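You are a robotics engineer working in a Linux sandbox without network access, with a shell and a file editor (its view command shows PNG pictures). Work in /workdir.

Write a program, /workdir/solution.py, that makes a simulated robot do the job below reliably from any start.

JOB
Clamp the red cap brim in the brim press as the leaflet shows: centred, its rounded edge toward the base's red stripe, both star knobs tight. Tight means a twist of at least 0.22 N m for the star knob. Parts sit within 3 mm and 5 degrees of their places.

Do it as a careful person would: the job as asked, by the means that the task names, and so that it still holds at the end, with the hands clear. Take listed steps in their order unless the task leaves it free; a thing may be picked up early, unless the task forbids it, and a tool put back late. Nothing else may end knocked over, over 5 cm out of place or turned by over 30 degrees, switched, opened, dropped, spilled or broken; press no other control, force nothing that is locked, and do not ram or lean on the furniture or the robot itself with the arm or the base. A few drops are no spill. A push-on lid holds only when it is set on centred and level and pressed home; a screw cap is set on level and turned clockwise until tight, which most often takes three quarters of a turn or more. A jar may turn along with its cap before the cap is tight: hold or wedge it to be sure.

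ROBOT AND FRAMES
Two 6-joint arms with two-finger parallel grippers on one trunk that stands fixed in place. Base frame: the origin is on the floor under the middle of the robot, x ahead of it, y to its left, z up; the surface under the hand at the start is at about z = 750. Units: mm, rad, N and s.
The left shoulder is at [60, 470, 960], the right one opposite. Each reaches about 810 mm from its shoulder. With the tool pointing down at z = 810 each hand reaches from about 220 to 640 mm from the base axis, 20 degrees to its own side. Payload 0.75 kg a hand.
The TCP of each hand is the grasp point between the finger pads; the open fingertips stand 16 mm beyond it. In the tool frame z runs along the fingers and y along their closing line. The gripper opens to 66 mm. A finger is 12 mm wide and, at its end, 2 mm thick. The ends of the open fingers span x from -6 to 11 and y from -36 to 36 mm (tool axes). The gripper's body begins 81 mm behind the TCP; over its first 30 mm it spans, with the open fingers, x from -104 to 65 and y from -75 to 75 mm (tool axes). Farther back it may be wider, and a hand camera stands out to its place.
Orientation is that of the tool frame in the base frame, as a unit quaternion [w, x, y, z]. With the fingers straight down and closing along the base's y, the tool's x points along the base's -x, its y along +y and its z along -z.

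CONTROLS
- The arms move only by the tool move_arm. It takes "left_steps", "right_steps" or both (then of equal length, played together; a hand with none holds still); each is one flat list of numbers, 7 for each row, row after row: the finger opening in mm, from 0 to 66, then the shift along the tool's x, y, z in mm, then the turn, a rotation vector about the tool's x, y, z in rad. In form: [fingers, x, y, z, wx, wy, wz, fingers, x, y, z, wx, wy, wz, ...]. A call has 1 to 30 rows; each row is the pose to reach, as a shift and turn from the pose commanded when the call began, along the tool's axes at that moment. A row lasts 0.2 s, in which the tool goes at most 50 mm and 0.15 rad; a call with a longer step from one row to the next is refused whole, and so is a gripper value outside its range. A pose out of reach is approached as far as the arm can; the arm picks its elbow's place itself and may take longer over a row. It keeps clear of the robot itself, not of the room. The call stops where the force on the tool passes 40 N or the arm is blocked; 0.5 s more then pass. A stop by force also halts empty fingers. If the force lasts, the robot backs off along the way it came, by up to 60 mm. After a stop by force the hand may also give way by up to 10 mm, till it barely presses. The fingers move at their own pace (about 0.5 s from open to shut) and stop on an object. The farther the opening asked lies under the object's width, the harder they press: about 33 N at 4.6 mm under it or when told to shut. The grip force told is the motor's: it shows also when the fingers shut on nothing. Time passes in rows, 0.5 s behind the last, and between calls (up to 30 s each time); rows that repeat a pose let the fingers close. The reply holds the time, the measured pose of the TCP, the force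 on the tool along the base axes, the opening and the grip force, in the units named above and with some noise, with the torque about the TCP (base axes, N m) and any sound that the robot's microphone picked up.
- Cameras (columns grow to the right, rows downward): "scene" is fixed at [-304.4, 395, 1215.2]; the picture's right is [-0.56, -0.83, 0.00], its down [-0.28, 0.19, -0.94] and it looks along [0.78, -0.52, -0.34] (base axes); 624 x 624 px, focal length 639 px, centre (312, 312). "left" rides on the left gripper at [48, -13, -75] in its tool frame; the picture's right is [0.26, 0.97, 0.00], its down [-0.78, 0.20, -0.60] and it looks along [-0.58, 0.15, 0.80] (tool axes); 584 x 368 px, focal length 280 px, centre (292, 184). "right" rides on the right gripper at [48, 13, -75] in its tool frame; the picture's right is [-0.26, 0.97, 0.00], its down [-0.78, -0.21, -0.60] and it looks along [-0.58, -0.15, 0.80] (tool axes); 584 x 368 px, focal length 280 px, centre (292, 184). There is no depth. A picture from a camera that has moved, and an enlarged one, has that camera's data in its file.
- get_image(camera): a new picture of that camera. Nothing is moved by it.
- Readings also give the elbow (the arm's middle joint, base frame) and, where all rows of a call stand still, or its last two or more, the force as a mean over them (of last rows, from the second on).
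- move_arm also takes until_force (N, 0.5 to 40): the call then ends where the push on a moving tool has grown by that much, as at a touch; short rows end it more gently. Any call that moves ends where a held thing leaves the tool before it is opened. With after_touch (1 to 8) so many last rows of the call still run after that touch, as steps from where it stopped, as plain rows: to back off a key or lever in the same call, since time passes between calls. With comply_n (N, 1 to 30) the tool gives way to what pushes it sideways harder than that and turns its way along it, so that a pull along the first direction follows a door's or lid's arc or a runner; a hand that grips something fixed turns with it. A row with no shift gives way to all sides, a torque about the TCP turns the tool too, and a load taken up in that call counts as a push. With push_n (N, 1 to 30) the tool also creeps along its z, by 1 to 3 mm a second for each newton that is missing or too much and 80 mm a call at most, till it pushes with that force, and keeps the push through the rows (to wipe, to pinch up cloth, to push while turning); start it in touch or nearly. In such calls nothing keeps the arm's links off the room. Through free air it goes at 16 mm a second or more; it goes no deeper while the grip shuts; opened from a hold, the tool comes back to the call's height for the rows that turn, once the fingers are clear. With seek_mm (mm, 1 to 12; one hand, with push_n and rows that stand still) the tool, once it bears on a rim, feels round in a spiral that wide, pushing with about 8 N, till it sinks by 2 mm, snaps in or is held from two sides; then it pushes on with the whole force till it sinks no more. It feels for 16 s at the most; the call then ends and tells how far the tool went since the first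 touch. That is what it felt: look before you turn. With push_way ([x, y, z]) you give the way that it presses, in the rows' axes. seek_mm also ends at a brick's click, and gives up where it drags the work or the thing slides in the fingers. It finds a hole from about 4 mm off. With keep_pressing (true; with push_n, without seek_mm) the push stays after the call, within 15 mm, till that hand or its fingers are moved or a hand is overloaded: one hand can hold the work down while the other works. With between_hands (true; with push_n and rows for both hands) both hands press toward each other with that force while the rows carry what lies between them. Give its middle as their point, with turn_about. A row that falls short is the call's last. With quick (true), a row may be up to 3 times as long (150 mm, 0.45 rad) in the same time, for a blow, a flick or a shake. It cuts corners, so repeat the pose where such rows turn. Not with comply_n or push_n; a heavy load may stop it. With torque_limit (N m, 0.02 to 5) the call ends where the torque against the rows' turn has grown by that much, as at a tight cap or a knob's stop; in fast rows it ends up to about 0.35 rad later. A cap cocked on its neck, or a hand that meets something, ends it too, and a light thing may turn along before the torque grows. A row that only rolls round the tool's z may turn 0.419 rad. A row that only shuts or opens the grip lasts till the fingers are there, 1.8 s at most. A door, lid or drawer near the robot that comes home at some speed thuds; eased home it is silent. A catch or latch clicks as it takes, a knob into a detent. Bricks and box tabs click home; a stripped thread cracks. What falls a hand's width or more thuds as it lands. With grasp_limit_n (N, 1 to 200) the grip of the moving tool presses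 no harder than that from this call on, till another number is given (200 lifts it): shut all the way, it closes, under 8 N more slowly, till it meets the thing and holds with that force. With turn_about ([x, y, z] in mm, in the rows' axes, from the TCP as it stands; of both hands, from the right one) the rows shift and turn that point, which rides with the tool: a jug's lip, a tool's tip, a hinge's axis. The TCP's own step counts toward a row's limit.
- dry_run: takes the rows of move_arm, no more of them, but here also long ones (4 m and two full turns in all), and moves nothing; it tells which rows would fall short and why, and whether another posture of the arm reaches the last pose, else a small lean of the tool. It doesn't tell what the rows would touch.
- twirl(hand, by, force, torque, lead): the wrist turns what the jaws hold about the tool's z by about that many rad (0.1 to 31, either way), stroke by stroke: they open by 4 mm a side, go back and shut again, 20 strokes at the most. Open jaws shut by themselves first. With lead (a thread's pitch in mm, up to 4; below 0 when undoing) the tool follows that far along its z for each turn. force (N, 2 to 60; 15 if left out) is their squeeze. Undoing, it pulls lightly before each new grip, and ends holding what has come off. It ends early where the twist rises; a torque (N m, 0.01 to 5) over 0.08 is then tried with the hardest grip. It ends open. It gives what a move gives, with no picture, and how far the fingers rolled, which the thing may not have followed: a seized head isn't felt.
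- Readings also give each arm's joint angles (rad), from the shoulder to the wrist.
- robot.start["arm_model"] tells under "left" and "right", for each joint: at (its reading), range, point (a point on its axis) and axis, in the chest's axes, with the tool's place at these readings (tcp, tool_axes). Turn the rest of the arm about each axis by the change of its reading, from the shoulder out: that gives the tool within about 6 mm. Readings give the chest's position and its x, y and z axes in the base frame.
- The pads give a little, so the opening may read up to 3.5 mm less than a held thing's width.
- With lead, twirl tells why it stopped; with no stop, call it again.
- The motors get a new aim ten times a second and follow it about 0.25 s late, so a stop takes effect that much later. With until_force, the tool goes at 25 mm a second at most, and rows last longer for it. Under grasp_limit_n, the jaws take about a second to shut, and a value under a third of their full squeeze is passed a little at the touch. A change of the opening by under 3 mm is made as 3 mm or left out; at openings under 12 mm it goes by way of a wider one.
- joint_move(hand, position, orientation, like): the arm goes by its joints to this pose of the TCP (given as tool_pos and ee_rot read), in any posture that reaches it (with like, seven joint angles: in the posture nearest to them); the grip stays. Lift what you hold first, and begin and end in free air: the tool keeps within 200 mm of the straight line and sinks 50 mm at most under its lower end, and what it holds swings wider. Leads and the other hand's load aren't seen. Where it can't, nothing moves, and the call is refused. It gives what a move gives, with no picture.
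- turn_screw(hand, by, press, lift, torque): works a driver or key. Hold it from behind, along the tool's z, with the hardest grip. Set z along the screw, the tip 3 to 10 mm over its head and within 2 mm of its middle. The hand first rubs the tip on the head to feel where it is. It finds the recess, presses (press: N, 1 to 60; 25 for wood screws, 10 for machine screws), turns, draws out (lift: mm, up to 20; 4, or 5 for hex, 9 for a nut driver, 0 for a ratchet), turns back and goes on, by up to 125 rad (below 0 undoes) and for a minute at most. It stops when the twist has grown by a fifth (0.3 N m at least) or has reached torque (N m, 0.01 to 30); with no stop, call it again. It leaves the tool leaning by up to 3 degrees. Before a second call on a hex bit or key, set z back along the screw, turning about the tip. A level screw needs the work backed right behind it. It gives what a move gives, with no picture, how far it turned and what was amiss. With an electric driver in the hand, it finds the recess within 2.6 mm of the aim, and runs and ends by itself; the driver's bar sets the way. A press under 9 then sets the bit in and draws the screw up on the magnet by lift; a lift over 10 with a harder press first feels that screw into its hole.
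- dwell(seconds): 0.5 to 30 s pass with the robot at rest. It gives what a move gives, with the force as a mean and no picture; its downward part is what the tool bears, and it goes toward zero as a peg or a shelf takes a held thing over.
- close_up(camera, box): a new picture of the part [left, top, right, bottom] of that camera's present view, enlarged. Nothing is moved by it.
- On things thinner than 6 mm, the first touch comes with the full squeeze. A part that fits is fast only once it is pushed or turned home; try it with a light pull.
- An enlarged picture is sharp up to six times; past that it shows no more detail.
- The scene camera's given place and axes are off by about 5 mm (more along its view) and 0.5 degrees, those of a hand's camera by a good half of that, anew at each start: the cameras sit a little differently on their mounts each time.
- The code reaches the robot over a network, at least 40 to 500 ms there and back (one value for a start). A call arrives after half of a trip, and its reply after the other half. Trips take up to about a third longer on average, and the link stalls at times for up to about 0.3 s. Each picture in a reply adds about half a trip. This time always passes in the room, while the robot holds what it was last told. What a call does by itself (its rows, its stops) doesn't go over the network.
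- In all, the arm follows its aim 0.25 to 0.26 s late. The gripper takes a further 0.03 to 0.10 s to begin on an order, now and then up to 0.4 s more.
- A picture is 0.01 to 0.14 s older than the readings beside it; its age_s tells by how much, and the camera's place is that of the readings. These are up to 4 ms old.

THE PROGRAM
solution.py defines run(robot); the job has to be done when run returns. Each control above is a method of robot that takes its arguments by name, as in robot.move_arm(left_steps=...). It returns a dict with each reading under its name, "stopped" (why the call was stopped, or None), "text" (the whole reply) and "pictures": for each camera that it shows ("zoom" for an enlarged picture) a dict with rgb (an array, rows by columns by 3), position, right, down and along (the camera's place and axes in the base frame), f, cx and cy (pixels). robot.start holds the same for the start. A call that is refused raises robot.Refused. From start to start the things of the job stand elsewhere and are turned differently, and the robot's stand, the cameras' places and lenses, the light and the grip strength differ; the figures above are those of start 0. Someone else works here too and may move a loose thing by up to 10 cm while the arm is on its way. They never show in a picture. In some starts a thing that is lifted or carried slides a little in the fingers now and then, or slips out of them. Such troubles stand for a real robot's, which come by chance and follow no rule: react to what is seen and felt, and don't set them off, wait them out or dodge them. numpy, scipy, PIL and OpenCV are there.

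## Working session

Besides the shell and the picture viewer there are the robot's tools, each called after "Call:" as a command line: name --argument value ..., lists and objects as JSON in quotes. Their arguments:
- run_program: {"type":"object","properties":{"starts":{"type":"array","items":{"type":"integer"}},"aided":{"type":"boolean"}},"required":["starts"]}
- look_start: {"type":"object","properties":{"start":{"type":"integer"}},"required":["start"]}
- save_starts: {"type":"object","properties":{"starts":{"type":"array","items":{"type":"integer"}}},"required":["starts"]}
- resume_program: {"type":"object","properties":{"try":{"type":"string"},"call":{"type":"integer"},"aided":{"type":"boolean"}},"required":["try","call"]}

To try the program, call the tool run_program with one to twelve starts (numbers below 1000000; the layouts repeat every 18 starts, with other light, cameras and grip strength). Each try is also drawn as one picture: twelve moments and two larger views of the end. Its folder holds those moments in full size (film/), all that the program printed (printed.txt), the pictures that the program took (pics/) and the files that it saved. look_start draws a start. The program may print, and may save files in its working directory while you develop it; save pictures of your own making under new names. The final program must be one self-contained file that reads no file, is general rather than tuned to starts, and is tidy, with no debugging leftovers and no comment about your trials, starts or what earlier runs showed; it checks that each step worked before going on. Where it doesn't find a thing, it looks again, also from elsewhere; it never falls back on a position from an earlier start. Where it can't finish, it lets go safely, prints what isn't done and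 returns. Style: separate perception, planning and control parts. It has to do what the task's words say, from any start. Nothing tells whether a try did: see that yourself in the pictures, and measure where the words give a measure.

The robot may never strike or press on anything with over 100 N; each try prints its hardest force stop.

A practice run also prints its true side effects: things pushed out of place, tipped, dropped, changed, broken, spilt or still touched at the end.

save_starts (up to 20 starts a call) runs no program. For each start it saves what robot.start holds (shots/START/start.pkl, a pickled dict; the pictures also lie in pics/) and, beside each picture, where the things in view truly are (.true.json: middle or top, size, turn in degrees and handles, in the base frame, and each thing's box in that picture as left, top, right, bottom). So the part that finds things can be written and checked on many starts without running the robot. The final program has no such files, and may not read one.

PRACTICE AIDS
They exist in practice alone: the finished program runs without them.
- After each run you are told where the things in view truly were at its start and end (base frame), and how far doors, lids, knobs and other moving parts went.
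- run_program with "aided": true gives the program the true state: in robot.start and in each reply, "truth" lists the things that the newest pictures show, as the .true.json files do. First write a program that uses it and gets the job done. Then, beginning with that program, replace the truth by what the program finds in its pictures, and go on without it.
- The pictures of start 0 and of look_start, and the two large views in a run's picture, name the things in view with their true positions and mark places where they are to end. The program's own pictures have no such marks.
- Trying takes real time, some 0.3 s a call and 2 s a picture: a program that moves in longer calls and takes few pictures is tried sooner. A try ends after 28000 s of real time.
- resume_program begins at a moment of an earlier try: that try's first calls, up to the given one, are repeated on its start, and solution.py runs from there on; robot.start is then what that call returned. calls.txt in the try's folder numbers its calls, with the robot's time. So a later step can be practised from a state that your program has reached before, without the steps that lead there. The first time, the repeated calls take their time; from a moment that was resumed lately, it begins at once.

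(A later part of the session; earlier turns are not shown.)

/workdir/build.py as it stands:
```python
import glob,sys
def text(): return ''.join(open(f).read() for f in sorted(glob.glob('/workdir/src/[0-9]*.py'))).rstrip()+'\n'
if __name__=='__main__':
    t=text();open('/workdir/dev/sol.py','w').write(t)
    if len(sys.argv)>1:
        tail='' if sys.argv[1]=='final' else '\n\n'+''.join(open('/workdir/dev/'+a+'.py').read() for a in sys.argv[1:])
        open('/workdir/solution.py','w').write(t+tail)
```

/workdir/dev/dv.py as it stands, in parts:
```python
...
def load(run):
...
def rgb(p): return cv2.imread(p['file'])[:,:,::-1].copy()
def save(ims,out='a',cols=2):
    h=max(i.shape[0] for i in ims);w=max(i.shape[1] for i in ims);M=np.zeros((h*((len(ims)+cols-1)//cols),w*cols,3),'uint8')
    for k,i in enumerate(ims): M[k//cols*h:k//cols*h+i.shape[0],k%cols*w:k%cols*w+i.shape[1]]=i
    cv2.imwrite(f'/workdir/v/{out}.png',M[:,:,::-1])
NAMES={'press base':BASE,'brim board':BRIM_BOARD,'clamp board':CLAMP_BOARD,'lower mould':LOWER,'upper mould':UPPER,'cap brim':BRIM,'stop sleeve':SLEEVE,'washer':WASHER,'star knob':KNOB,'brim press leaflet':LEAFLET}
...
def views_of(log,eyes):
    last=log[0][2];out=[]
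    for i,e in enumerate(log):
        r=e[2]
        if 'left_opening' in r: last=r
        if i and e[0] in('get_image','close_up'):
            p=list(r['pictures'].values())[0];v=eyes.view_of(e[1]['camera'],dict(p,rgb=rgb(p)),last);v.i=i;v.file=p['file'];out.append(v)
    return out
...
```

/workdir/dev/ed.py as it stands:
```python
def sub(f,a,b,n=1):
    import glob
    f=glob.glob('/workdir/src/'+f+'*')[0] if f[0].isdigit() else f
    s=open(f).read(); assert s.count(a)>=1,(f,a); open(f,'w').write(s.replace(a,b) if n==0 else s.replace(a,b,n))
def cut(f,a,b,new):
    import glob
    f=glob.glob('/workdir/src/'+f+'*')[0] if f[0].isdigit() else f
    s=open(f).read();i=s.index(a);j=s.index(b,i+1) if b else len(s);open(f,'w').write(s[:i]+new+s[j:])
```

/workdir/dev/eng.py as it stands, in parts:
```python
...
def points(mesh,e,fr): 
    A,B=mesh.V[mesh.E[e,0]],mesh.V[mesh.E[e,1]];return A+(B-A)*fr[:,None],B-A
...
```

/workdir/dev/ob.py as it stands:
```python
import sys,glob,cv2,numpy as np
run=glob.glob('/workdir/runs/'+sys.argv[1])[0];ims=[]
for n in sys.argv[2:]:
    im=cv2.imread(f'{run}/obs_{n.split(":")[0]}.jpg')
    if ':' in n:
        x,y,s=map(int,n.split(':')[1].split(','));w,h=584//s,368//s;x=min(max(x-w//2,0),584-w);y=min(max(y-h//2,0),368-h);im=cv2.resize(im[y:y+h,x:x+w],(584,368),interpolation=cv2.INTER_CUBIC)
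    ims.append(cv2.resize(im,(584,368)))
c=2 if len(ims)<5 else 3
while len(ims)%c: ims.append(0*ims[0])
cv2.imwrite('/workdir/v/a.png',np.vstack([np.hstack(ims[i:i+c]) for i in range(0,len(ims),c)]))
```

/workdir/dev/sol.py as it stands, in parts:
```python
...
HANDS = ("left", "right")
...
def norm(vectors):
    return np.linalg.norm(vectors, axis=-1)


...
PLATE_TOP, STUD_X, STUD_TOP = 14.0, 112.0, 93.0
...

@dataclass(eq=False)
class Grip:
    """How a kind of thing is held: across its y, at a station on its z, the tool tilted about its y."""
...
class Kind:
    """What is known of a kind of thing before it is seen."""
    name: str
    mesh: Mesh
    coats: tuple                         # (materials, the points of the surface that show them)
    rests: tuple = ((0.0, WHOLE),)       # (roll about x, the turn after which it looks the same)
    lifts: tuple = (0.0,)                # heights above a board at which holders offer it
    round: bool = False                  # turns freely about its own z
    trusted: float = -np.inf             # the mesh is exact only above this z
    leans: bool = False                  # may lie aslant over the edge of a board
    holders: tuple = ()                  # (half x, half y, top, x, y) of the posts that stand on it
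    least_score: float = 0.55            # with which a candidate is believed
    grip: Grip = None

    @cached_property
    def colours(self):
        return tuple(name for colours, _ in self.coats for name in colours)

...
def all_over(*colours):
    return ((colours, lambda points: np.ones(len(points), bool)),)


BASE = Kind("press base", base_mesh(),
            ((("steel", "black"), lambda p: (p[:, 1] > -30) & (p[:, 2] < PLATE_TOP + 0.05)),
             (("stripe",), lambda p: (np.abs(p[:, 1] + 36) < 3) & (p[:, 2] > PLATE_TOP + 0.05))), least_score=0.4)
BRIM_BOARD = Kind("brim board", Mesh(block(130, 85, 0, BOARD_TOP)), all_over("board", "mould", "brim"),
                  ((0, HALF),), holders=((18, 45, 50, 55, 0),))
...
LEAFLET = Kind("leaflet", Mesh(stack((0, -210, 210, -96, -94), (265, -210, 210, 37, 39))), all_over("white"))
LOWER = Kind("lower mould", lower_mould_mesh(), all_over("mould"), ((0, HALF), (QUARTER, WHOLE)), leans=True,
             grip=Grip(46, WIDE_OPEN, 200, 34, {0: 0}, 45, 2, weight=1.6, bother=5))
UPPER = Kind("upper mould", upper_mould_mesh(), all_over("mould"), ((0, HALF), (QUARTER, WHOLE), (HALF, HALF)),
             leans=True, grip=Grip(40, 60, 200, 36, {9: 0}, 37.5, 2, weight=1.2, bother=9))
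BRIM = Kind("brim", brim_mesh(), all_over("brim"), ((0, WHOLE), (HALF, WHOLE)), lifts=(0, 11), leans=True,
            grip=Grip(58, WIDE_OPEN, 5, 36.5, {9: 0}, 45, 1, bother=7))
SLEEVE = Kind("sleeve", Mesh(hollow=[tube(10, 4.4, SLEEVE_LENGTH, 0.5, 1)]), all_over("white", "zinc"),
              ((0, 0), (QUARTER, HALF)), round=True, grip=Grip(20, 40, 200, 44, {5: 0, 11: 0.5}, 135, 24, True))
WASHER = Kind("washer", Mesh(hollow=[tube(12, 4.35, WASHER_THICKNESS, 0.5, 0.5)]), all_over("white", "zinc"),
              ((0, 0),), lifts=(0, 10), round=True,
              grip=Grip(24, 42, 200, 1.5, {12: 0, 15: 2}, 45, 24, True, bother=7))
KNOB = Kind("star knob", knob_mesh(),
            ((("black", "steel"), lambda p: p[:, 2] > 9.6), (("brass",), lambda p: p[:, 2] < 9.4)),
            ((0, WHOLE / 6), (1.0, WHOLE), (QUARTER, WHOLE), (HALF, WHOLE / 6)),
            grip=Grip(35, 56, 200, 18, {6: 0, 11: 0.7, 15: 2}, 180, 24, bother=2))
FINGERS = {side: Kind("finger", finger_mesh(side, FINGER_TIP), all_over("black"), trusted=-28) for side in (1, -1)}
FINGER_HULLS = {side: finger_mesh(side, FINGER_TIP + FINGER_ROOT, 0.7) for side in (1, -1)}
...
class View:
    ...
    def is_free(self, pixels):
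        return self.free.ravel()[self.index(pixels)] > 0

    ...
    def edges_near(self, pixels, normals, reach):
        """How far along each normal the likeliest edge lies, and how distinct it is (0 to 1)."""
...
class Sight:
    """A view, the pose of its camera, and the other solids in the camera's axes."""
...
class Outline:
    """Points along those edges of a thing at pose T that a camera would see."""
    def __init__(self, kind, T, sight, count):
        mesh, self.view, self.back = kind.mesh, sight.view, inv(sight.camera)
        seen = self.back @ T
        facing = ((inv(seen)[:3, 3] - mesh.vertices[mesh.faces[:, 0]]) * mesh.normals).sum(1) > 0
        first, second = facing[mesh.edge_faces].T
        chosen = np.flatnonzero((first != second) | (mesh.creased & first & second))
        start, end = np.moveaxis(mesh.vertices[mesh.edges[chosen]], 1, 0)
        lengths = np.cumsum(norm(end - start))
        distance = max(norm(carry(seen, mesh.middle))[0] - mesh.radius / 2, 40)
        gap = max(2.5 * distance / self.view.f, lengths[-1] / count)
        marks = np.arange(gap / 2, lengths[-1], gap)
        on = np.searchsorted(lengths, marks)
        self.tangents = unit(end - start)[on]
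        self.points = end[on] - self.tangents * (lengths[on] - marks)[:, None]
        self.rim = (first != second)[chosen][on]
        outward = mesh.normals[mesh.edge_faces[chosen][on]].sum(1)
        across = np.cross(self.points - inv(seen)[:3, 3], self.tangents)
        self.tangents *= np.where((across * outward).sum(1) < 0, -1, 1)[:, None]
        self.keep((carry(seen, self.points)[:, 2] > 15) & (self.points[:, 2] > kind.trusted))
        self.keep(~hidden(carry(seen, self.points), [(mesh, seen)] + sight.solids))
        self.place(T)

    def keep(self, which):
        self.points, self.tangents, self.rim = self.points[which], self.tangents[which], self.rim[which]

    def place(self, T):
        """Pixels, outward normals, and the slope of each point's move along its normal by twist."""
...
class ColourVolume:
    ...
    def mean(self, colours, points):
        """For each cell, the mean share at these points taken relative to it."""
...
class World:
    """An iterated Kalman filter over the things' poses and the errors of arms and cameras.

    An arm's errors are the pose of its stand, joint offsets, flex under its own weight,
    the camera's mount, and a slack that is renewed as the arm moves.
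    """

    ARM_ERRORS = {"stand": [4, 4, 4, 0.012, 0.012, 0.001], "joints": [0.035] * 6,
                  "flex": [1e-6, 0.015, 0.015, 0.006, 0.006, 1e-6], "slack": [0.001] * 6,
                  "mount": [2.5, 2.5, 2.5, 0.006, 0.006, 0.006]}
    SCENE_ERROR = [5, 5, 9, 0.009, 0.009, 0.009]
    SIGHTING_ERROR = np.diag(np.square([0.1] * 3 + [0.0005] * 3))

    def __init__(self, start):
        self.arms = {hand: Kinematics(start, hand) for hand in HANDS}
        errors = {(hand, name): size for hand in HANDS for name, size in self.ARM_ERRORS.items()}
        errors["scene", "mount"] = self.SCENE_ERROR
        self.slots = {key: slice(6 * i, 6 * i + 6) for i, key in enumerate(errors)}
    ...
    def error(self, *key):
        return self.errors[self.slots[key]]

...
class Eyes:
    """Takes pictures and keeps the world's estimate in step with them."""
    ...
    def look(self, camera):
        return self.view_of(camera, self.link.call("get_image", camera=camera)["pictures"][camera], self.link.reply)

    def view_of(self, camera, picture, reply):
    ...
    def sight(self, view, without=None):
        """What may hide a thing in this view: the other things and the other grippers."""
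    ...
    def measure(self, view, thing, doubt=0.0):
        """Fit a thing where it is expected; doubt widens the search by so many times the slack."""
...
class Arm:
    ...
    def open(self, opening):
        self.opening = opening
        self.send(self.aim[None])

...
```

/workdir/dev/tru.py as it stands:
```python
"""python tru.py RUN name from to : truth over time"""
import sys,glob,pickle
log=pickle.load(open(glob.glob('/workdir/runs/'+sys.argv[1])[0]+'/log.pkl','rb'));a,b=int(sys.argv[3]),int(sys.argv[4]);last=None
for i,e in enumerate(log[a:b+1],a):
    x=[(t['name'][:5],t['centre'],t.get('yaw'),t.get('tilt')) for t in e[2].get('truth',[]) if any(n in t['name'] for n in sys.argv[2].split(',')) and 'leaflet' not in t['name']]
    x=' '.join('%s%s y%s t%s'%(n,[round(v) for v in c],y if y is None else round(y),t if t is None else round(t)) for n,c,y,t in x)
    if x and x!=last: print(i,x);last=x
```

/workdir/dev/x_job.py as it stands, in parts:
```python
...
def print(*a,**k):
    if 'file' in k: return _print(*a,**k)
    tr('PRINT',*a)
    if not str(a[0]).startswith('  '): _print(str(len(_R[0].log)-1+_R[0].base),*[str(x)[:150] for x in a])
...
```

```bash
cd /workdir; ls runs/021_start59/pics | head -5; ls runs/021_start59/pics | wc -l; cat > dev/raw.py <<'E'
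"""python raw.py RUN n[:x,y,zoom] ... : raw pictures by call number -> v/a.png"""
from dv import *
log=load(glob.glob('/workdir/runs/'+sys.argv[1])[0]);ims=[]
for n in sys.argv[2:]:
    im=rgb(list(log[int(n.split(':')[0])][2]['pictures'].values())[0]);im=(255*(im/np.quantile(im,.98)).clip(0,1)**.8).astype('uint8')
    if ':' in n:
        x,y,s=map(int,n.split(':')[1].split(','));w,h=584//s,368//s;x=min(max(x-w//2,0),584-w);y=min(max(y-h//2,0),368-h);im=im[y:y+h,x:x+w]
    ims.append(cv2.resize(im,(584,368),interpolation=cv2.INTER_CUBIC))
save(ims,cols=2 if len(ims)<5 else 3)
E
cd dev; python raw.py 021_start59 87:290,110,3 87:340,290,3 54:430,80,3 52:320,70,3 42 44
```

```text
000_left.json
000_left.png
000_right.json
000_right.png
000_scene.json
400
```

View /workdir/v/a.png

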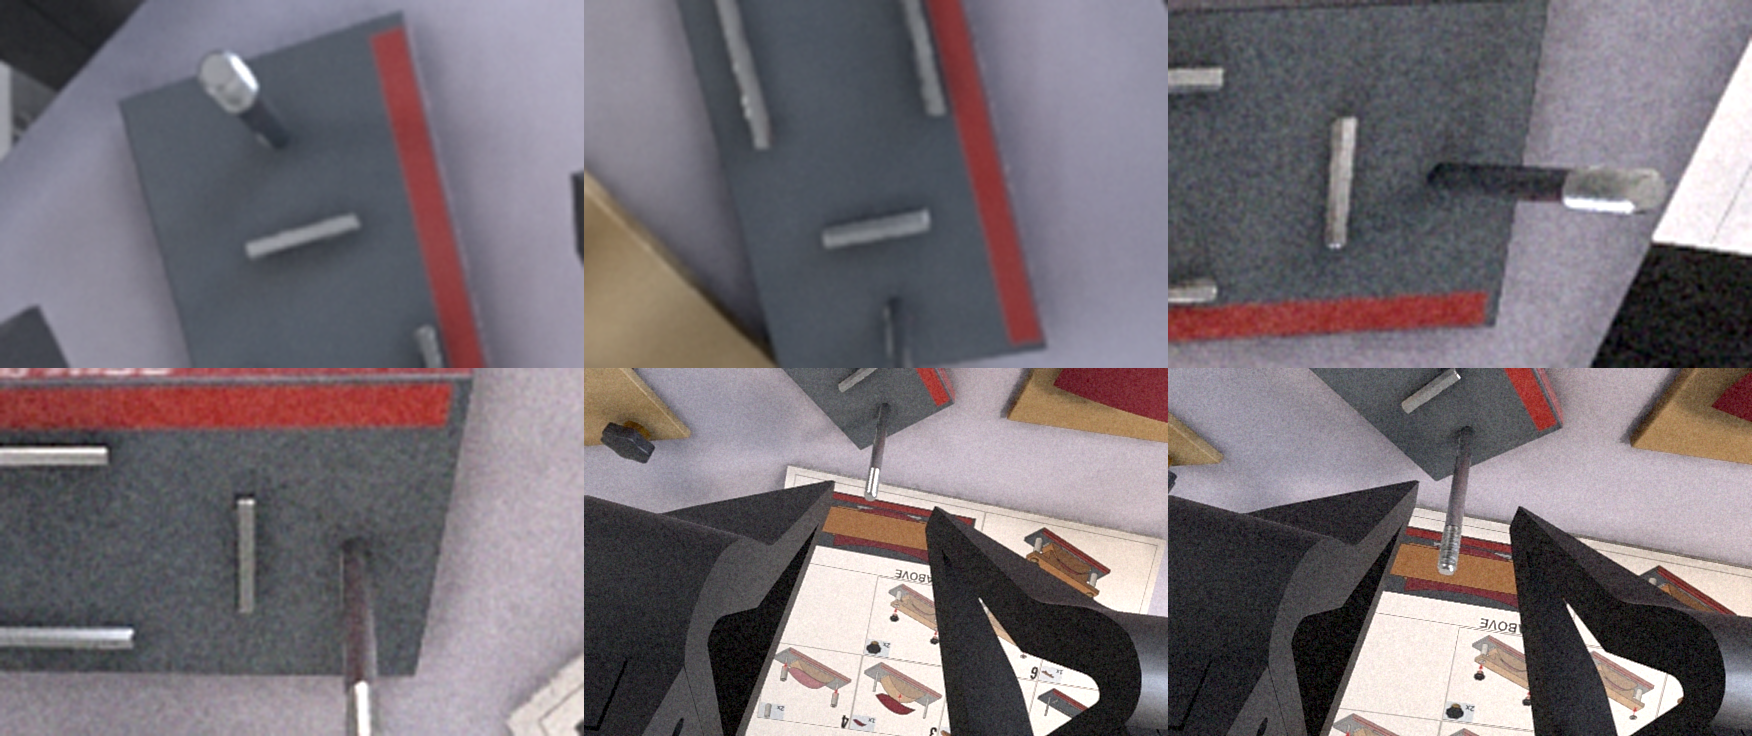

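```bash
cd /workdir; grep -E "^\[(13[4-9]|14[0-9]|18[0-9]|19[0-2]) " runs/021_start59/trace.txt | grep see | cut -c1-120; python dev/tru.py 021_start59 sleeve,press 136 150; python dev/ob.py 021_start59 141 143 145 187 190 192
```

```text
[135 322s] see right 135 pres69 leaf100 B100 B83 lowe85 brim92 slee72
[137 325s] see right 137 pres74 B67 lowe73 brim91 slee77
[141 332s] see right 141 pres73 B74 lowe75 brim92 slee97
[145 338s] see right 143 pres60 leaf100 B95 B100 uppe79 lowe98 brim97 slee92 slee100 star96 star91
[145 338s] see right 145 pres53 pres63 leaf98 B86 uppe92 lowe65 brim91 slee46 slee96 slee93 star93 star93 wash92
[149 345s] see right 147 pres60 leaf98 B90 uppe86 lowe63 brim94 slee97 slee90 star97 star94 wash96
[149 345s] see right 149 pres58 pres63 leaf100 B93 lowe75 brim89 slee8 slee96
[181 403s] see right 181 pres76 leaf97 B100 B96 lowe60 brim81 slee92 star100
[183 406s] see right 183 pres72 leaf98 B98 B100 lowe84 brim90 slee88 star100
[187 412s] see right 187 pres60 leaf100 B98 B94 lowe83 brim99 slee97 star90
[192 426s] see right 189 pres62 B100 B97 uppe83 lowe58 lowe62 brim94 slee96 star82 wash65 wash71
[192 426s] see right 192 pres80 B93 uppe82 lowe88 brim92 slee16 slee89 wash90 wash89
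136 press[358, -30, 796] y152 t0 stop [260, 23, 862] y-94 t3 stop [312, -239, 785] y11 t0
138 press[358, -30, 796] y152 t0 stop [259, 23, 794] y-92 t0 stop [312, -239, 785] y11 t0
139 press[358, -30, 796] y152 t0 stop [259, 23, 791] y-92 t0 stop [312, -239, 785] y11 t0[ WARN:0@0.017] global loadsave.cpp:275 findDecoder imread_('/workdir/runs/021_start59/obs_190.jpg'): can't open/read file: check file path/integrity
Traceback (most recent call last):
  File "/workdir/dev/ob.py", line 7, in <module>
    ims.append(cv2.resize(im,(584,368)))
               ~~~~~~~~~~^^^^^^^^^^^^^^
cv2.error: OpenCV(4.12.0) /io/opencv/modules/imgproc/src/resize.cpp:4208: error: (-215:Assertion failed) !ssize.empty() in function 'resize'
```

View /workdir/v/a.png

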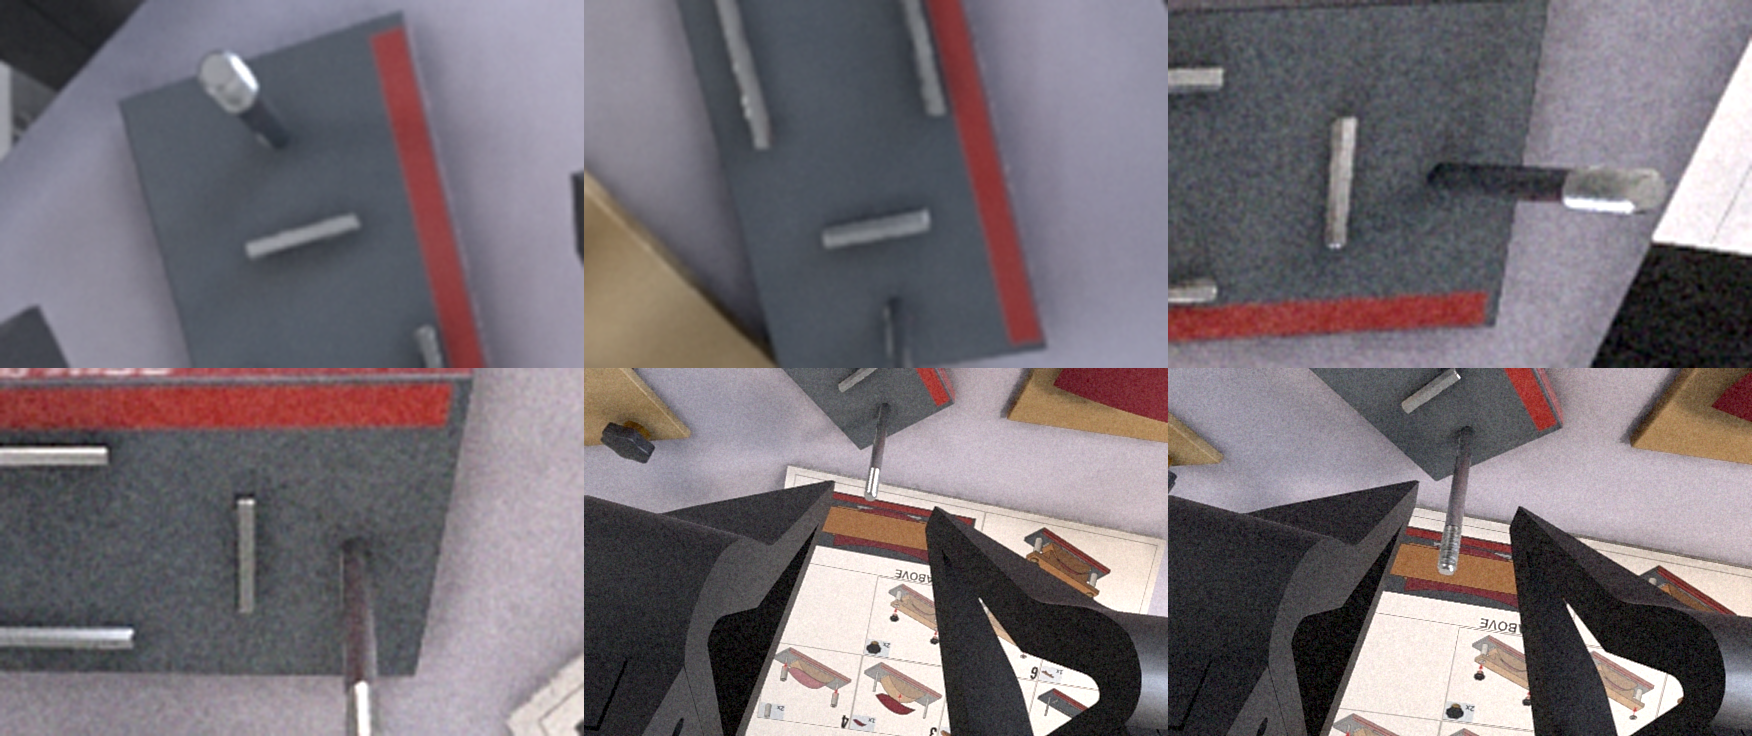

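```bash
cd /workdir; python dev/ob.py 021_start59 141 143 145 187 189 192
```

```text
(no output)
```

View /workdir/v/a.png

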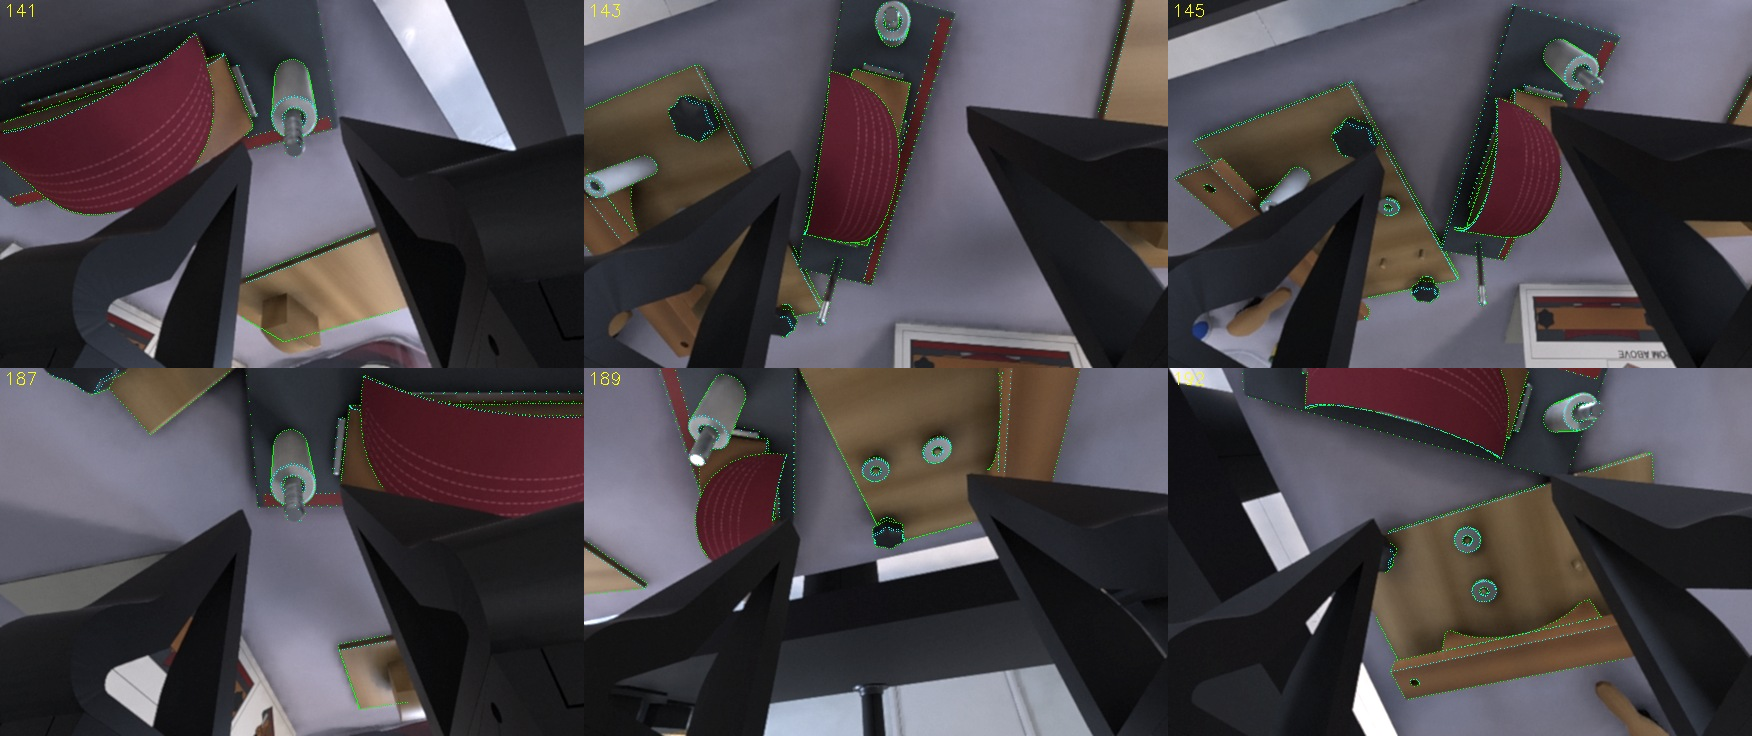

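```bash
cd /workdir/dev; cat > m2.py <<'E'
from dv import *
from scipy.optimize import curve_fit
from scipy.special import erf
# edge profile of the finger's straight inner edge against the table
for run in ['021_start55','021_start56','021_start57','021_start58','021_start59','021_start60']:
    log=load(run);W=World(log[0][2]);E=Eyes(None,W);V=views_of(log[:41],E)
    for cam in HANDS:
        res=[]
        for v in V:
            if v.camera!=cam: continue
            g=v.rgb[...,1].astype(float)
            # find strong straight edges with LSD
            L=cv2.createLineSegmentDetector().detect(cv2.GaussianBlur(v.rgb[...,1],(0,0),.8))[0][:,0]
            for x0,y0,x1,y1 in L:
                d=np.array([x1-x0,y1-y0]);l=norm(d)
                if l<60: continue
                d/=l;n=np.array([-d[1],d[0]])
                yy,xx=np.mgrid[:368,:584];s=(xx-x0)*d[0]+(yy-y0)*d[1];t=(xx-x0)*n[0]+(yy-y0)*n[1];m=(s>8)&(s<l-8)&(abs(t)<5)
                t,I=t[m],g[m]
                a,b=I[t<-3.5].mean(),I[t>3.5].mean()
                if max(a,b)/min(a,b)<2.5 or max(a,b)>235: continue
                def f(t,a,b,c,s,gm): return np.abs(a**gm+(b**gm-a**gm)*(1+erf((t-c)/s/2**.5))/2)**(1/gm)
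                try: p,_=curve_fit(f,t,I,[a,b,0,1,1.5],maxfev=300)
                except Exception: continue
                res.append((abs(p[3]),p[4],np.std(f(t,*p)-I)))
        res=np.array(res);print(run,cam,len(res),'sigma,gamma,noise',np.median(res,0),'gamma iqr',np.quantile(res[:,1],[.25,.75]))
E
OMP_NUM_THREADS=1 python m2.py 2>&1 | grep -v -i warn | grep -v "def f\|curve_fit"
```

```text
  a,b=I[t<-3.5].mean(),I[t>3.5].mean()
  ret = ret.dtype.type(ret / rcount)
021_start55 left 78 sigma,gamma,noise [0.61 3.92 6.48] gamma iqr [ 2.48 10.88]
021_start55 right 81 sigma,gamma,noise [ 0.19 -0.87  9.58] gamma iqr [-12.09   2.66]
021_start56 left 91 sigma,gamma,noise [0.17 2.2  7.79] gamma iqr [-4.49 13.39]
021_start56 right 72 sigma,gamma,noise [0.43 3.74  nan] gamma iqr [ 1.08 12.75]
021_start57 left 75 sigma,gamma,noise [0.5  0.45 5.3 ] gamma iqr [-1.1  10.93]
021_start57 right 89 sigma,gamma,noise [ 0.46 -0.36  7.78] gamma iqr [-3.43  2.18]
021_start58 left 67 sigma,gamma,noise [ 0.4  -1.68  8.12] gamma iqr [-7.04  0.43]
021_start58 right 62 sigma,gamma,noise [ 0.4  -0.37  7.5 ] gamma iqr [-7.5  9.9]
021_start59 left 82 sigma,gamma,noise [ 0.43 -0.15  6.08] gamma iqr [-4.23  9.44]
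021_start59 right 83 sigma,gamma,noise [0.52 9.04 5.28] gamma iqr [ 2.65 13.59]
021_start60 left 84 sigma,gamma,noise [0.42 0.03 8.3 ] gamma iqr [-3.37  5.9 ]
021_start60 right 88 sigma,gamma,noise [ 0.16 -1.39  6.92] gamma iqr [-11.04  12.99]
```

```bash
cd /workdir/dev; python raw.py 021_start59 141:292,105,4 187:292,105,4 189:130,50,4; cat > m3.py <<'E'
from dv import *
import io
class _U(pickle.Unpickler):
    def persistent_load(s,i): return None if i in('robot','view') else globals()[i[4:]] if i[:4]=='cls:' else {k.name:k for k in NAMES.values()}.get(i)
def ck(run,n):
    f=max((f for f in glob.glob('/workdir/runs/'+run+'/ck_*') if int(f.split('ck_')[1].split('_')[0])<=n),key=lambda f:(int(f.split('ck_')[1].split('_')[0]),'fill' in f))
    return _U(open(f,'rb')).load()
def view(log,E,n):
    last=next(e[2] for e in log[n::-1] if 'left_opening' in e[2]);p=list(log[n][2]['pictures'].values())[0]
    return E.view_of(log[n][1]['camera'],dict(p,rgb=rgb(p)),last)
if __name__=='__main__':
    for r in sorted(glob.glob('/workdir/runs/021*')):
        r=r.split('/')[-1];log=load(r);print(r,[(c,round(p['f'],1),p['cx'],p['cy']) for c,p in log[0][2]['pictures'].items()])
        if '58' in r: continue
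        J=ck(r,1000)
        for h in HANDS: print('  ',h,*[(k,J.world.error(h,k)*(1 if k in('mount','stand') else 1000)*np.r_[1,1,1,[1000 if k in('mount','stand') else 1]*3]) for k in('mount','flex')])
E
python m3.py
```

```text
021_start55 [('scene', 589.4, 312.0, 312.0), ('right', 279.6, 292.0, 184.0), ('left', 279.6, 292.0, 184.0)]
   left ('mount', array([ 1.86, -1.91,  1.97,  9.13, -2.21,  4.07])) ('flex', array([  0.  ,   0.83, -12.54,  -4.12,  -0.36,   0.  ]))
   right ('mount', array([-0.44, -1.47, -0.64, -1.7 , -4.95,  4.84])) ('flex', array([  0.  ,   6.33, -31.62, -12.83,  -3.15,   0.  ]))
021_start56 [('scene', 726.7, 312.0, 312.0), ('right', 279.6, 292.0, 184.0), ('left', 279.6, 292.0, 184.0)]
   left ('mount', array([-0.25, -1.71,  0.1 ,  3.19, -0.69,  3.14])) ('flex', array([ 0.  ,  4.28, -9.45, -4.29, -4.02,  0.  ]))
   right ('mount', array([ 1.22, -1.89,  0.47,  4.4 ,  2.96,  2.13])) ('flex', array([ 0.  , -3.9 , -6.93, -4.07, -2.69,  0.  ]))
021_start57 [('scene', 679.4, 312.0, 312.0), ('right', 279.6, 292.0, 184.0), ('left', 279.6, 292.0, 184.0)]
   left ('mount', array([-1.41, -3.16,  1.58, -5.74,  3.68, -0.83])) ('flex', array([  0.  ,   3.24, -14.73,  -1.5 ,  -0.1 ,   0.  ]))
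   right ('mount', array([-2.12,  1.75, -0.45, -3.72,  3.6 , -2.39])) ('flex', array([  0.  ,   5.57, -12.12,  -3.67,  -2.16,   0.  ]))
021_start58 [('scene', 654.8, 312.0, 312.0), ('right', 279.6, 292.0, 184.0), ('left', 279.6, 292.0, 184.0)]
021_start59 [('scene', 857.2, 312.0, 312.0), ('right', 279.6, 292.0, 184.0), ('left', 279.6, 292.0, 184.0)]
   left ('mount', array([-1.46, -1.24,  0.38, -3.3 , -0.63,  0.89])) ('flex', array([  0.  ,   4.5 , -14.2 ,   2.05,   5.77,   0.  ]))
   right ('mount', array([-1.43, -0.06, -4.5 ,  1.65,  1.85, -2.22])) ('flex', array([  0.  ,   0.04, -10.95,  -5.95,  -3.13,   0.  ]))
021_start60 [('scene', 674.9, 312.0, 312.0), ('right', 279.6, 292.0, 184.0), ('left', 279.6, 292.0, 184.0)]
   left ('mount', array([-0.83,  0.25,  2.09,  3.43, -2.38, -4.05])) ('flex', array([ 0.  ,  2.72,  0.1 , -6.64, -4.73,  0.  ]))
   right ('mount', array([-0.32, -0.91,  5.32, -4.09, -0.12, -3.19])) ('flex', array([ 0.  ,  0.22, -5.18, -5.49, -5.11,  0.  ]))
```

View /workdir/v/a.png

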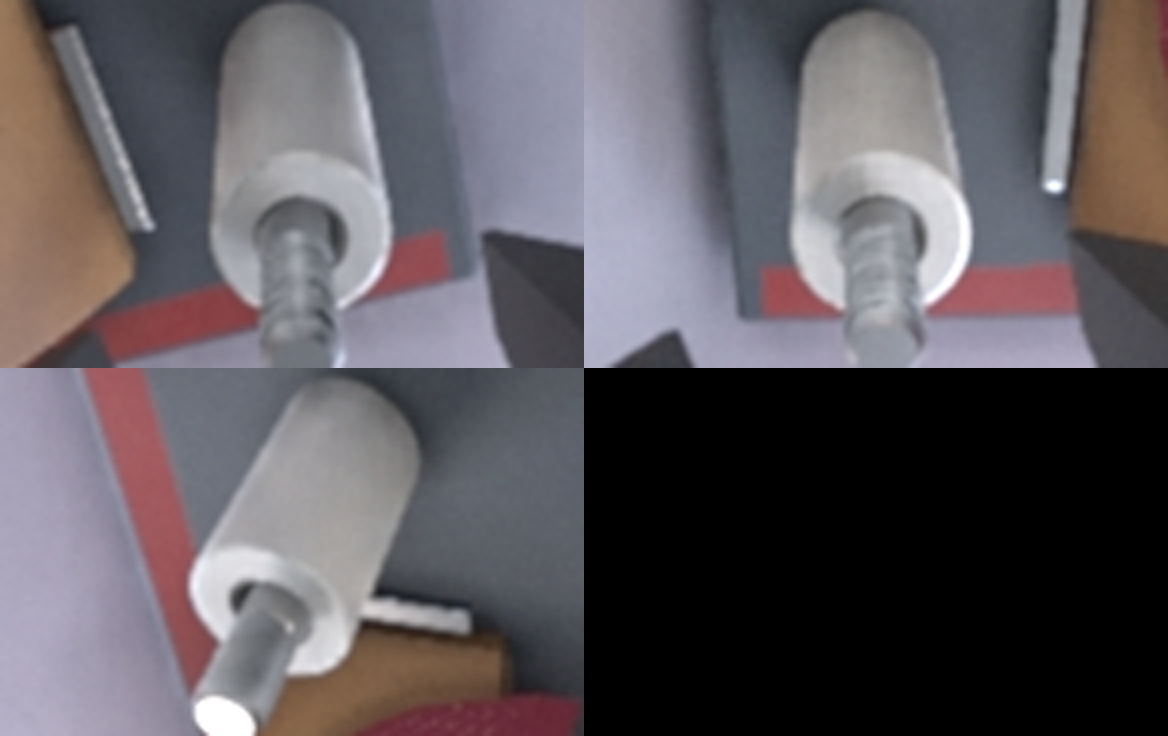

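```bash
cd /workdir/dev; cat > m4.py <<'E'
from m3 import *
import collections,sol
def feature(p,t):
    x,y,z=p;al='xyz'[np.abs(t).argmax()]
    if abs(abs(x)-112)<5 and abs(y)<5: return 'stud top' if z>91 else 'stud hi' if z>70 else 'stud lo'
    if abs(x)>133 or abs(y)>41.2: return 'plate %s %s'%('vert' if al=='z' else 'top' if z>7 else 'bot',{'x':'y%+d'%np.sign(y),'y':'end','z':''}[al])
    if y<-30.5: return 'stripe %s'%('end' if al=='y' else 'outer' if y<-36 else 'inner')
    if abs(x)<52: return 'rail %s %s'%('end' if al!='x' else 'out' if abs(y)>26.8 else 'in','top' if z>16 else 'bot')
    return 'stop %s %s'%('end' if al!='y' else 'out' if abs(x)>83.5 else 'in','top' if z>16 else 'bot')
S=collections.defaultdict(list);M=[]
for r in ['021_start55','021_start56','021_start57','021_start59','021_start60']:
    log=load(r);ns=sorted(int(f.split('ck_')[1].split('_')[0]) for f in glob.glob('/workdir/runs/'+r+'/ck_*'))
    for a,span in((ns[0],(3,ns[0])),(ns[1],(ns[1]-4,ns[1])),(ns[4],(ns[4]-12,ns[4]))):
        J=ck(r,a);W,E=J.world,J.eyes;b=J.base
        for n in range(span[0],span[1]+1):
            if log[n][0]!='get_image' or log[n][1]['camera']=='scene': continue
            v=view(log,E,n);f=E.measure(v,b,4)
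            if f.points<60: continue
            M.append(f.match)
            if f.match<.45: continue
            s=Sight(v,np.eye(4),E.sight(v,b).solids);o=Outline(BASE,f.pose,s,700);o.keep(v.is_free(o.pixels));o.place(f.pose)
            miss,clear=v.edges_near(o.pixels,o.normals,1.2)
            for p,t,rim,m,c,sc in zip(o.points,o.tangents,o.rim,miss,clear,o.scale): S[feature(p,t),bool(rim)].append((m,c,sc))
print('match',len(M),np.quantile(M,[.05,.25,.5,.75,.95]))
for k in sorted(S):
    a=np.array(S[k]);ok=a[:,1]>0
    if len(a)>150: print('%-20s'%k[0],'rim' if k[1] else '   ',len(a),'found %.2f'%ok.mean(),'match %.2f'%(ok&(abs(a[:,0])<.9)).mean(),'px %.2f sd %.2f'%(np.median(a[ok,0]),a[ok,0].std()),'mm %.2f'%np.median(a[ok,0]/a[ok,2]))
E
OMP_NUM_THREADS=1 python m4.py
```

```text
match 110 [0.6  0.71 0.78 0.83 0.91]
plate bot end        rim 489 found 0.92 match 0.73 px -0.13 sd 0.98 mm -0.12
plate bot y+1        rim 1803 found 1.00 match 0.86 px -0.19 sd 0.63 mm -0.25
plate bot y-1        rim 1896 found 0.98 match 0.60 px -0.54 sd 1.02 mm -0.68
plate top end            492 found 0.92 match 0.37 px 0.54 sd 1.19 mm 0.46
plate top end        rim 1904 found 0.99 match 0.91 px -0.09 sd 0.47 mm -0.10
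plate top y+1            1760 found 1.00 match 0.76 px 0.14 sd 0.64 mm 0.17
plate top y+1        rim 2156 found 0.98 match 0.91 px 0.01 sd 0.47 mm 0.01
plate top y-1            1868 found 1.00 match 0.13 px -1.25 sd 0.75 mm -1.51
plate top y-1        rim 2596 found 0.99 match 0.26 px -1.09 sd 0.50 mm -1.30
plate vert           rim 376 found 0.99 match 0.91 px -0.11 sd 0.59 mm -0.11
rail end bot         rim 246 found 0.97 match 0.59 px -0.35 sd 1.04 mm -0.41
rail end top         rim 256 found 0.98 match 0.77 px 0.01 sd 0.76 mm 0.01
rail in bot          rim 1578 found 1.00 match 0.64 px -0.20 sd 0.93 mm -0.25
rail in top              1560 found 1.00 match 0.43 px 0.28 sd 1.16 mm 0.32
rail in top          rim 1433 found 1.00 match 0.96 px -0.01 sd 0.40 mm -0.01
rail out bot         rim 1402 found 1.00 match 0.44 px -0.89 sd 0.92 mm -1.04
rail out top             1411 found 1.00 match 0.75 px 0.35 sd 0.54 mm 0.42
rail out top         rim 1603 found 1.00 match 0.79 px 0.20 sd 0.85 mm 0.22
stop end bot         rim 213 found 0.99 match 0.54 px -0.62 sd 0.92 mm -0.74
stop end top             218 found 0.97 match 0.78 px 0.21 sd 0.64 mm 0.25
stop end top         rim 332 found 0.98 match 0.87 px -0.07 sd 0.58 mm -0.07
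stop in bot          rim 712 found 1.00 match 0.45 px -0.74 sd 0.91 mm -0.85
stop in top              712 found 1.00 match 0.86 px -0.02 sd 0.68 mm -0.02
stop in top          rim 355 found 0.98 match 0.95 px 0.01 sd 0.31 mm 0.02
stop out bot         rim 339 found 0.99 match 0.75 px -0.17 sd 0.67 mm -0.18
stop out top             342 found 1.00 match 0.97 px 0.08 sd 0.33 mm 0.09
stop out top         rim 693 found 0.99 match 0.88 px 0.26 sd 0.40 mm 0.28
stripe end           rim 272 found 0.98 match 0.87 px 0.32 sd 0.49 mm 0.35
stripe inner             2049 found 0.99 match 0.99 px 0.06 sd 0.21 mm 0.06
stripe inner         rim 3925 found 1.00 match 0.99 px -0.01 sd 0.27 mm -0.01
stripe outer             1810 found 1.00 match 0.98 px -0.00 sd 0.31 mm -0.00
stripe outer         rim 4316 found 1.00 match 0.99 px 0.05 sd 0.26 mm 0.06
stud hi              rim 1069 found 0.94 match 0.64 px -0.06 sd 0.97 mm -0.06
stud lo              rim 3391 found 0.94 match 0.69 px -0.32 sd 0.84 mm -0.34
stud top                 696 found 0.92 match 0.55 px 0.03 sd 1.08 mm 0.02
stud top             rim 360 found 0.91 match 0.66 px -0.21 sd 0.77 mm -0.18
```

```bash
cd /workdir/dev; cat > /tmp/e.py <<'E'
import sys; sys.path.insert(0,'/workdir/dev')
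from ed import *
sub('25','''    trusted: float = -np.inf             # the mesh is exact only above this z
''','''    plain: object = everywhere           # tells where the mesh's edges show plainly in pictures
''')
sub('25','''@dataclass(eq=False)
class Kind:''','''def everywhere(points):
    return np.ones(len(points), bool)


@dataclass(eq=False)
class Kind:''')
sub('25','return ((colours, lambda points: np.ones(len(points), bool)),)\n','''return ((colours, everywhere),)


def plain_on_base(points):
    """The stripe outshines the plate's edge beside it, and the rails' tops outshine their feet."""
    x, y, z = points.T
    return (y > -41) & ((np.abs(x) > 90) | (np.abs(y) > 30) | (z > PLATE_TOP + 4))
''')
sub('25','PLATE_TOP + 0.05))), least_score=0.4)','PLATE_TOP + 0.05))),\n            plain=plain_on_base, least_score=0.45)')
sub('25','''all_over("black"), trusted=-28) for side in (1, -1)}''','''all_over("black"), plain=lambda p: p[:, 2] > -28)
           for side in (1, -1)}''')
sub('30','(self.points[:, 2] > kind.trusted))','kind.plain(self.points))')
sub('35','"mount": [2.5, 2.5, 2.5,','"mount": [2.7, 2.7, 4.5,')
E
python /tmp/e.py; cd ..; python build.py; cd dev; OMP_NUM_THREADS=1 python m4.py | head -1
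cat > m5.py <<'E'
from m3 import *
import collections
def feature(k,p,t):
    x,y,z=p;al='xyz'[np.abs(t).argmax()];r=np.hypot(x,y)
    if k is LOWER: return 'end' if al=='y' and z<8 and abs(x)>78 else 'across' if al=='y' else 'bottom' if z<.1 else 'vert' if abs(x)>79.5 else 'arc%d'%(abs(x)//30)
    if k is UPPER: return 'hole' if abs(abs(x)-112)<5.5 and abs(y)<6 else 'top '+al if z>42.9 else 'barbot '+al if z>28.9 and (abs(x)>70 or z<29.05) else 'archacross' if al=='y' else 'archside' if abs(x)>69.7 else 'arch%d'%(abs(x)//25)
    if k is BRIM: return ('across' if al=='y' and abs(x)<60 else 'back' if y>29 else 'front')+'%d'%(abs(x)//30)+('o' if np.hypot(x,z+59.9)>96.5 else 'i')
    if k is SLEEVE: return ('side' if al=='z' else 'ring')+('o' if r>7 else 'i')+('' if al=='z' else '%.1f'%(round(2*min(z,54-z))/2))
    if k is WASHER: return ('o' if r>7 else 'i')+'%.1f'%(round(2*min(z,3-z))/2)
    if k is KNOB: return ('side' if al=='z' else 'ring')+'%d'%(z//3*3)+('i' if r<7 else '')
    return al+('top' if z>7.9 else 'bot')
S=collections.defaultdict(list);M=collections.defaultdict(list)
for r in ['021_start55','021_start56','021_start57','021_start59','021_start60']:
    log=load(r);ns=sorted(int(f.split('ck_')[1].split('_')[0]) for f in glob.glob('/workdir/runs/'+r+'/ck_*'))
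    for a,span in((ns[0],(3,ns[0])),(ns[1],(ns[1]-4,ns[1]+5)),(ns[2],(ns[2]-6,ns[2]+5)),(ns[3],(ns[3]-6,ns[3]+5)),(ns[5],(ns[5]-6,ns[5]+5))):
        J=ck(r,a);W,E=J.world,J.eyes
        for n in range(span[0],span[1]+1):
            if log[n][0]!='get_image' or log[n][1]['camera']=='scene': continue
            v=view(log,E,n)
            for b in W.things:
                if b.kind in(BASE,LEAFLET): continue
                f=E.measure(v,b,2)
                if f.points<30: continue
                M[b.kind.name].append(f.match)
                if f.match<.45: continue
                s=Sight(v,np.eye(4),E.sight(v,b).solids);o=Outline(b.kind,f.pose,s,700);o.keep(v.is_free(o.pixels));o.place(f.pose)
                miss,clear=v.edges_near(o.pixels,o.normals,1.2)
                for p,t,rim,m,c,sc in zip(o.points,o.tangents,o.rim,miss,clear,o.scale): S[b.kind.name[:6]+' '+feature(b.kind,p,t),bool(rim)].append((m,c,sc))
for k in M: print('match',k,len(M[k]),np.quantile(M[k],[.05,.25,.5,.75,.95]))
for k in sorted(S):
    a=np.array(S[k]);ok=a[:,1]>0
    if len(a)>(400 if k[1] else 1500): print('%-20s'%k[0],'rim' if k[1] else '   ',len(a),'f%.2f'%ok.mean(),'m%.2f'%(ok&(abs(a[:,0])<.9)).mean(),'px %.2f sd %.2f'%(np.median(a[ok,0]),a[ok,0].std()))
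E
OMP_NUM_THREADS=1 python m5.py
```

```text
match 105 [0.7  0.83 0.89 0.94 0.97]
match brim board 102 [0.78 0.95 0.99 1.   1.  ]
match brim 91 [0.89 0.97 1.   1.   1.  ]
match lower mould 99 [0.56 0.85 0.95 0.99 1.  ]
match clamp board 126 [0.83 0.96 0.99 1.   1.  ]
match upper mould 84 [0.74 0.82 0.87 0.91 1.  ]
match star knob 120 [0.83 0.91 0.97 1.   1.  ]
match sleeve 125 [0.85 0.93 0.97 1.   1.  ]
match washer 114 [0.84 0.89 0.94 0.97 1.  ]
brim b xbot          rim 3755 f1.00 m0.92 px -0.12 sd 0.49
brim b xtop              3595 f0.92 m0.72 px 0.11 sd 0.77
brim b xtop          rim 7207 f0.99 m0.96 px -0.05 sd 0.40
brim b ybot          rim 417 f1.00 m0.92 px -0.11 sd 0.48
brim b ytop          rim 5402 f0.99 m0.97 px 0.02 sd 0.25
brim back0i          rim 620 f1.00 m0.97 px -0.16 sd 0.34
brim back0o          rim 1919 f1.00 m1.00 px -0.04 sd 0.12
brim back1i          rim 882 f1.00 m0.96 px -0.07 sd 0.31
brim back1o          rim 1854 f1.00 m1.00 px -0.01 sd 0.12
brim back2i          rim 623 f1.00 m1.00 px -0.03 sd 0.24
brim back2o          rim 1541 f1.00 m0.99 px 0.03 sd 0.25
brim front0i         rim 561 f1.00 m0.98 px -0.09 sd 0.29
brim front0o         rim 2090 f0.93 m0.87 px -0.01 sd 0.48
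brim front1i         rim 426 f1.00 m1.00 px -0.13 sd 0.24
brim front1o         rim 2456 f1.00 m0.97 px -0.04 sd 0.31
brim front2o         rim 3349 f1.00 m0.96 px 0.02 sd 0.37
clamp  xbot          rim 5018 f0.98 m0.93 px -0.02 sd 0.41
clamp  xtop              4986 f0.93 m0.38 px 0.75 sd 1.30
clamp  xtop          rim 5074 f1.00 m0.97 px -0.00 sd 0.35
clamp  ytop          rim 6469 f1.00 m0.99 px -0.00 sd 0.17
lower  across        rim 1248 f0.96 m0.72 px 0.51 sd 0.59
lower  arc0          rim 3298 f0.98 m0.94 px -0.02 sd 0.42
lower  arc1          rim 3764 f0.98 m0.95 px -0.03 sd 0.37
lower  arc2          rim 2051 f0.97 m0.92 px -0.07 sd 0.46
lower  bottom        rim 2269 f0.97 m0.90 px -0.02 sd 0.53
lower  end           rim 2214 f0.99 m0.86 px 0.09 sd 0.64
sleeve ringi1.0      rim 564 f1.00 m0.88 px 0.27 sd 0.63
sleeve ringo0.0          2554 f0.98 m0.71 px 0.33 sd 0.85
sleeve ringo0.5      rim 2617 f1.00 m0.96 px -0.01 sd 0.42
sleeve sideo         rim 5239 f1.00 m0.97 px 0.11 sd 0.37
star k ring0         rim 502 f0.99 m0.84 px -0.03 sd 0.63
star k ring12        rim 1838 f0.99 m0.94 px -0.08 sd 0.47
star k ring21            2059 f0.97 m0.62 px 0.09 sd 1.06
star k ring21        rim 1860 f1.00 m0.98 px -0.08 sd 0.32
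star k ring24            2623 f0.97 m0.57 px 0.54 sd 1.02
star k ring24        rim 572 f1.00 m0.98 px 0.01 sd 0.32
upper  arch0         rim 707 f1.00 m0.96 px 0.03 sd 0.42
upper  arch1         rim 964 f1.00 m0.99 px 0.03 sd 0.23
upper  arch2         rim 937 f1.00 m0.99 px -0.07 sd 0.26
upper  archside      rim 1103 f0.99 m0.95 px -0.00 sd 0.41
upper  barbot x      rim 3765 f0.91 m0.65 px 0.01 sd 1.04
upper  barbot z      rim 453 f1.00 m0.96 px -0.17 sd 0.46
upper  hole          rim 1084 f0.99 m0.82 px -0.30 sd 0.58
upper  top x             4139 f0.97 m0.64 px -0.47 sd 0.90
upper  top x         rim 6121 f1.00 m0.93 px -0.05 sd 0.47
upper  top y         rim 1312 f0.96 m0.94 px 0.02 sd 0.41
washer i0.5          rim 1106 f1.00 m0.80 px -0.11 sd 0.67
washer o0.0              2848 f1.00 m0.79 px 0.23 sd 0.73
washer o0.5          rim 3028 f1.00 m0.97 px -0.14 sd 0.35
```

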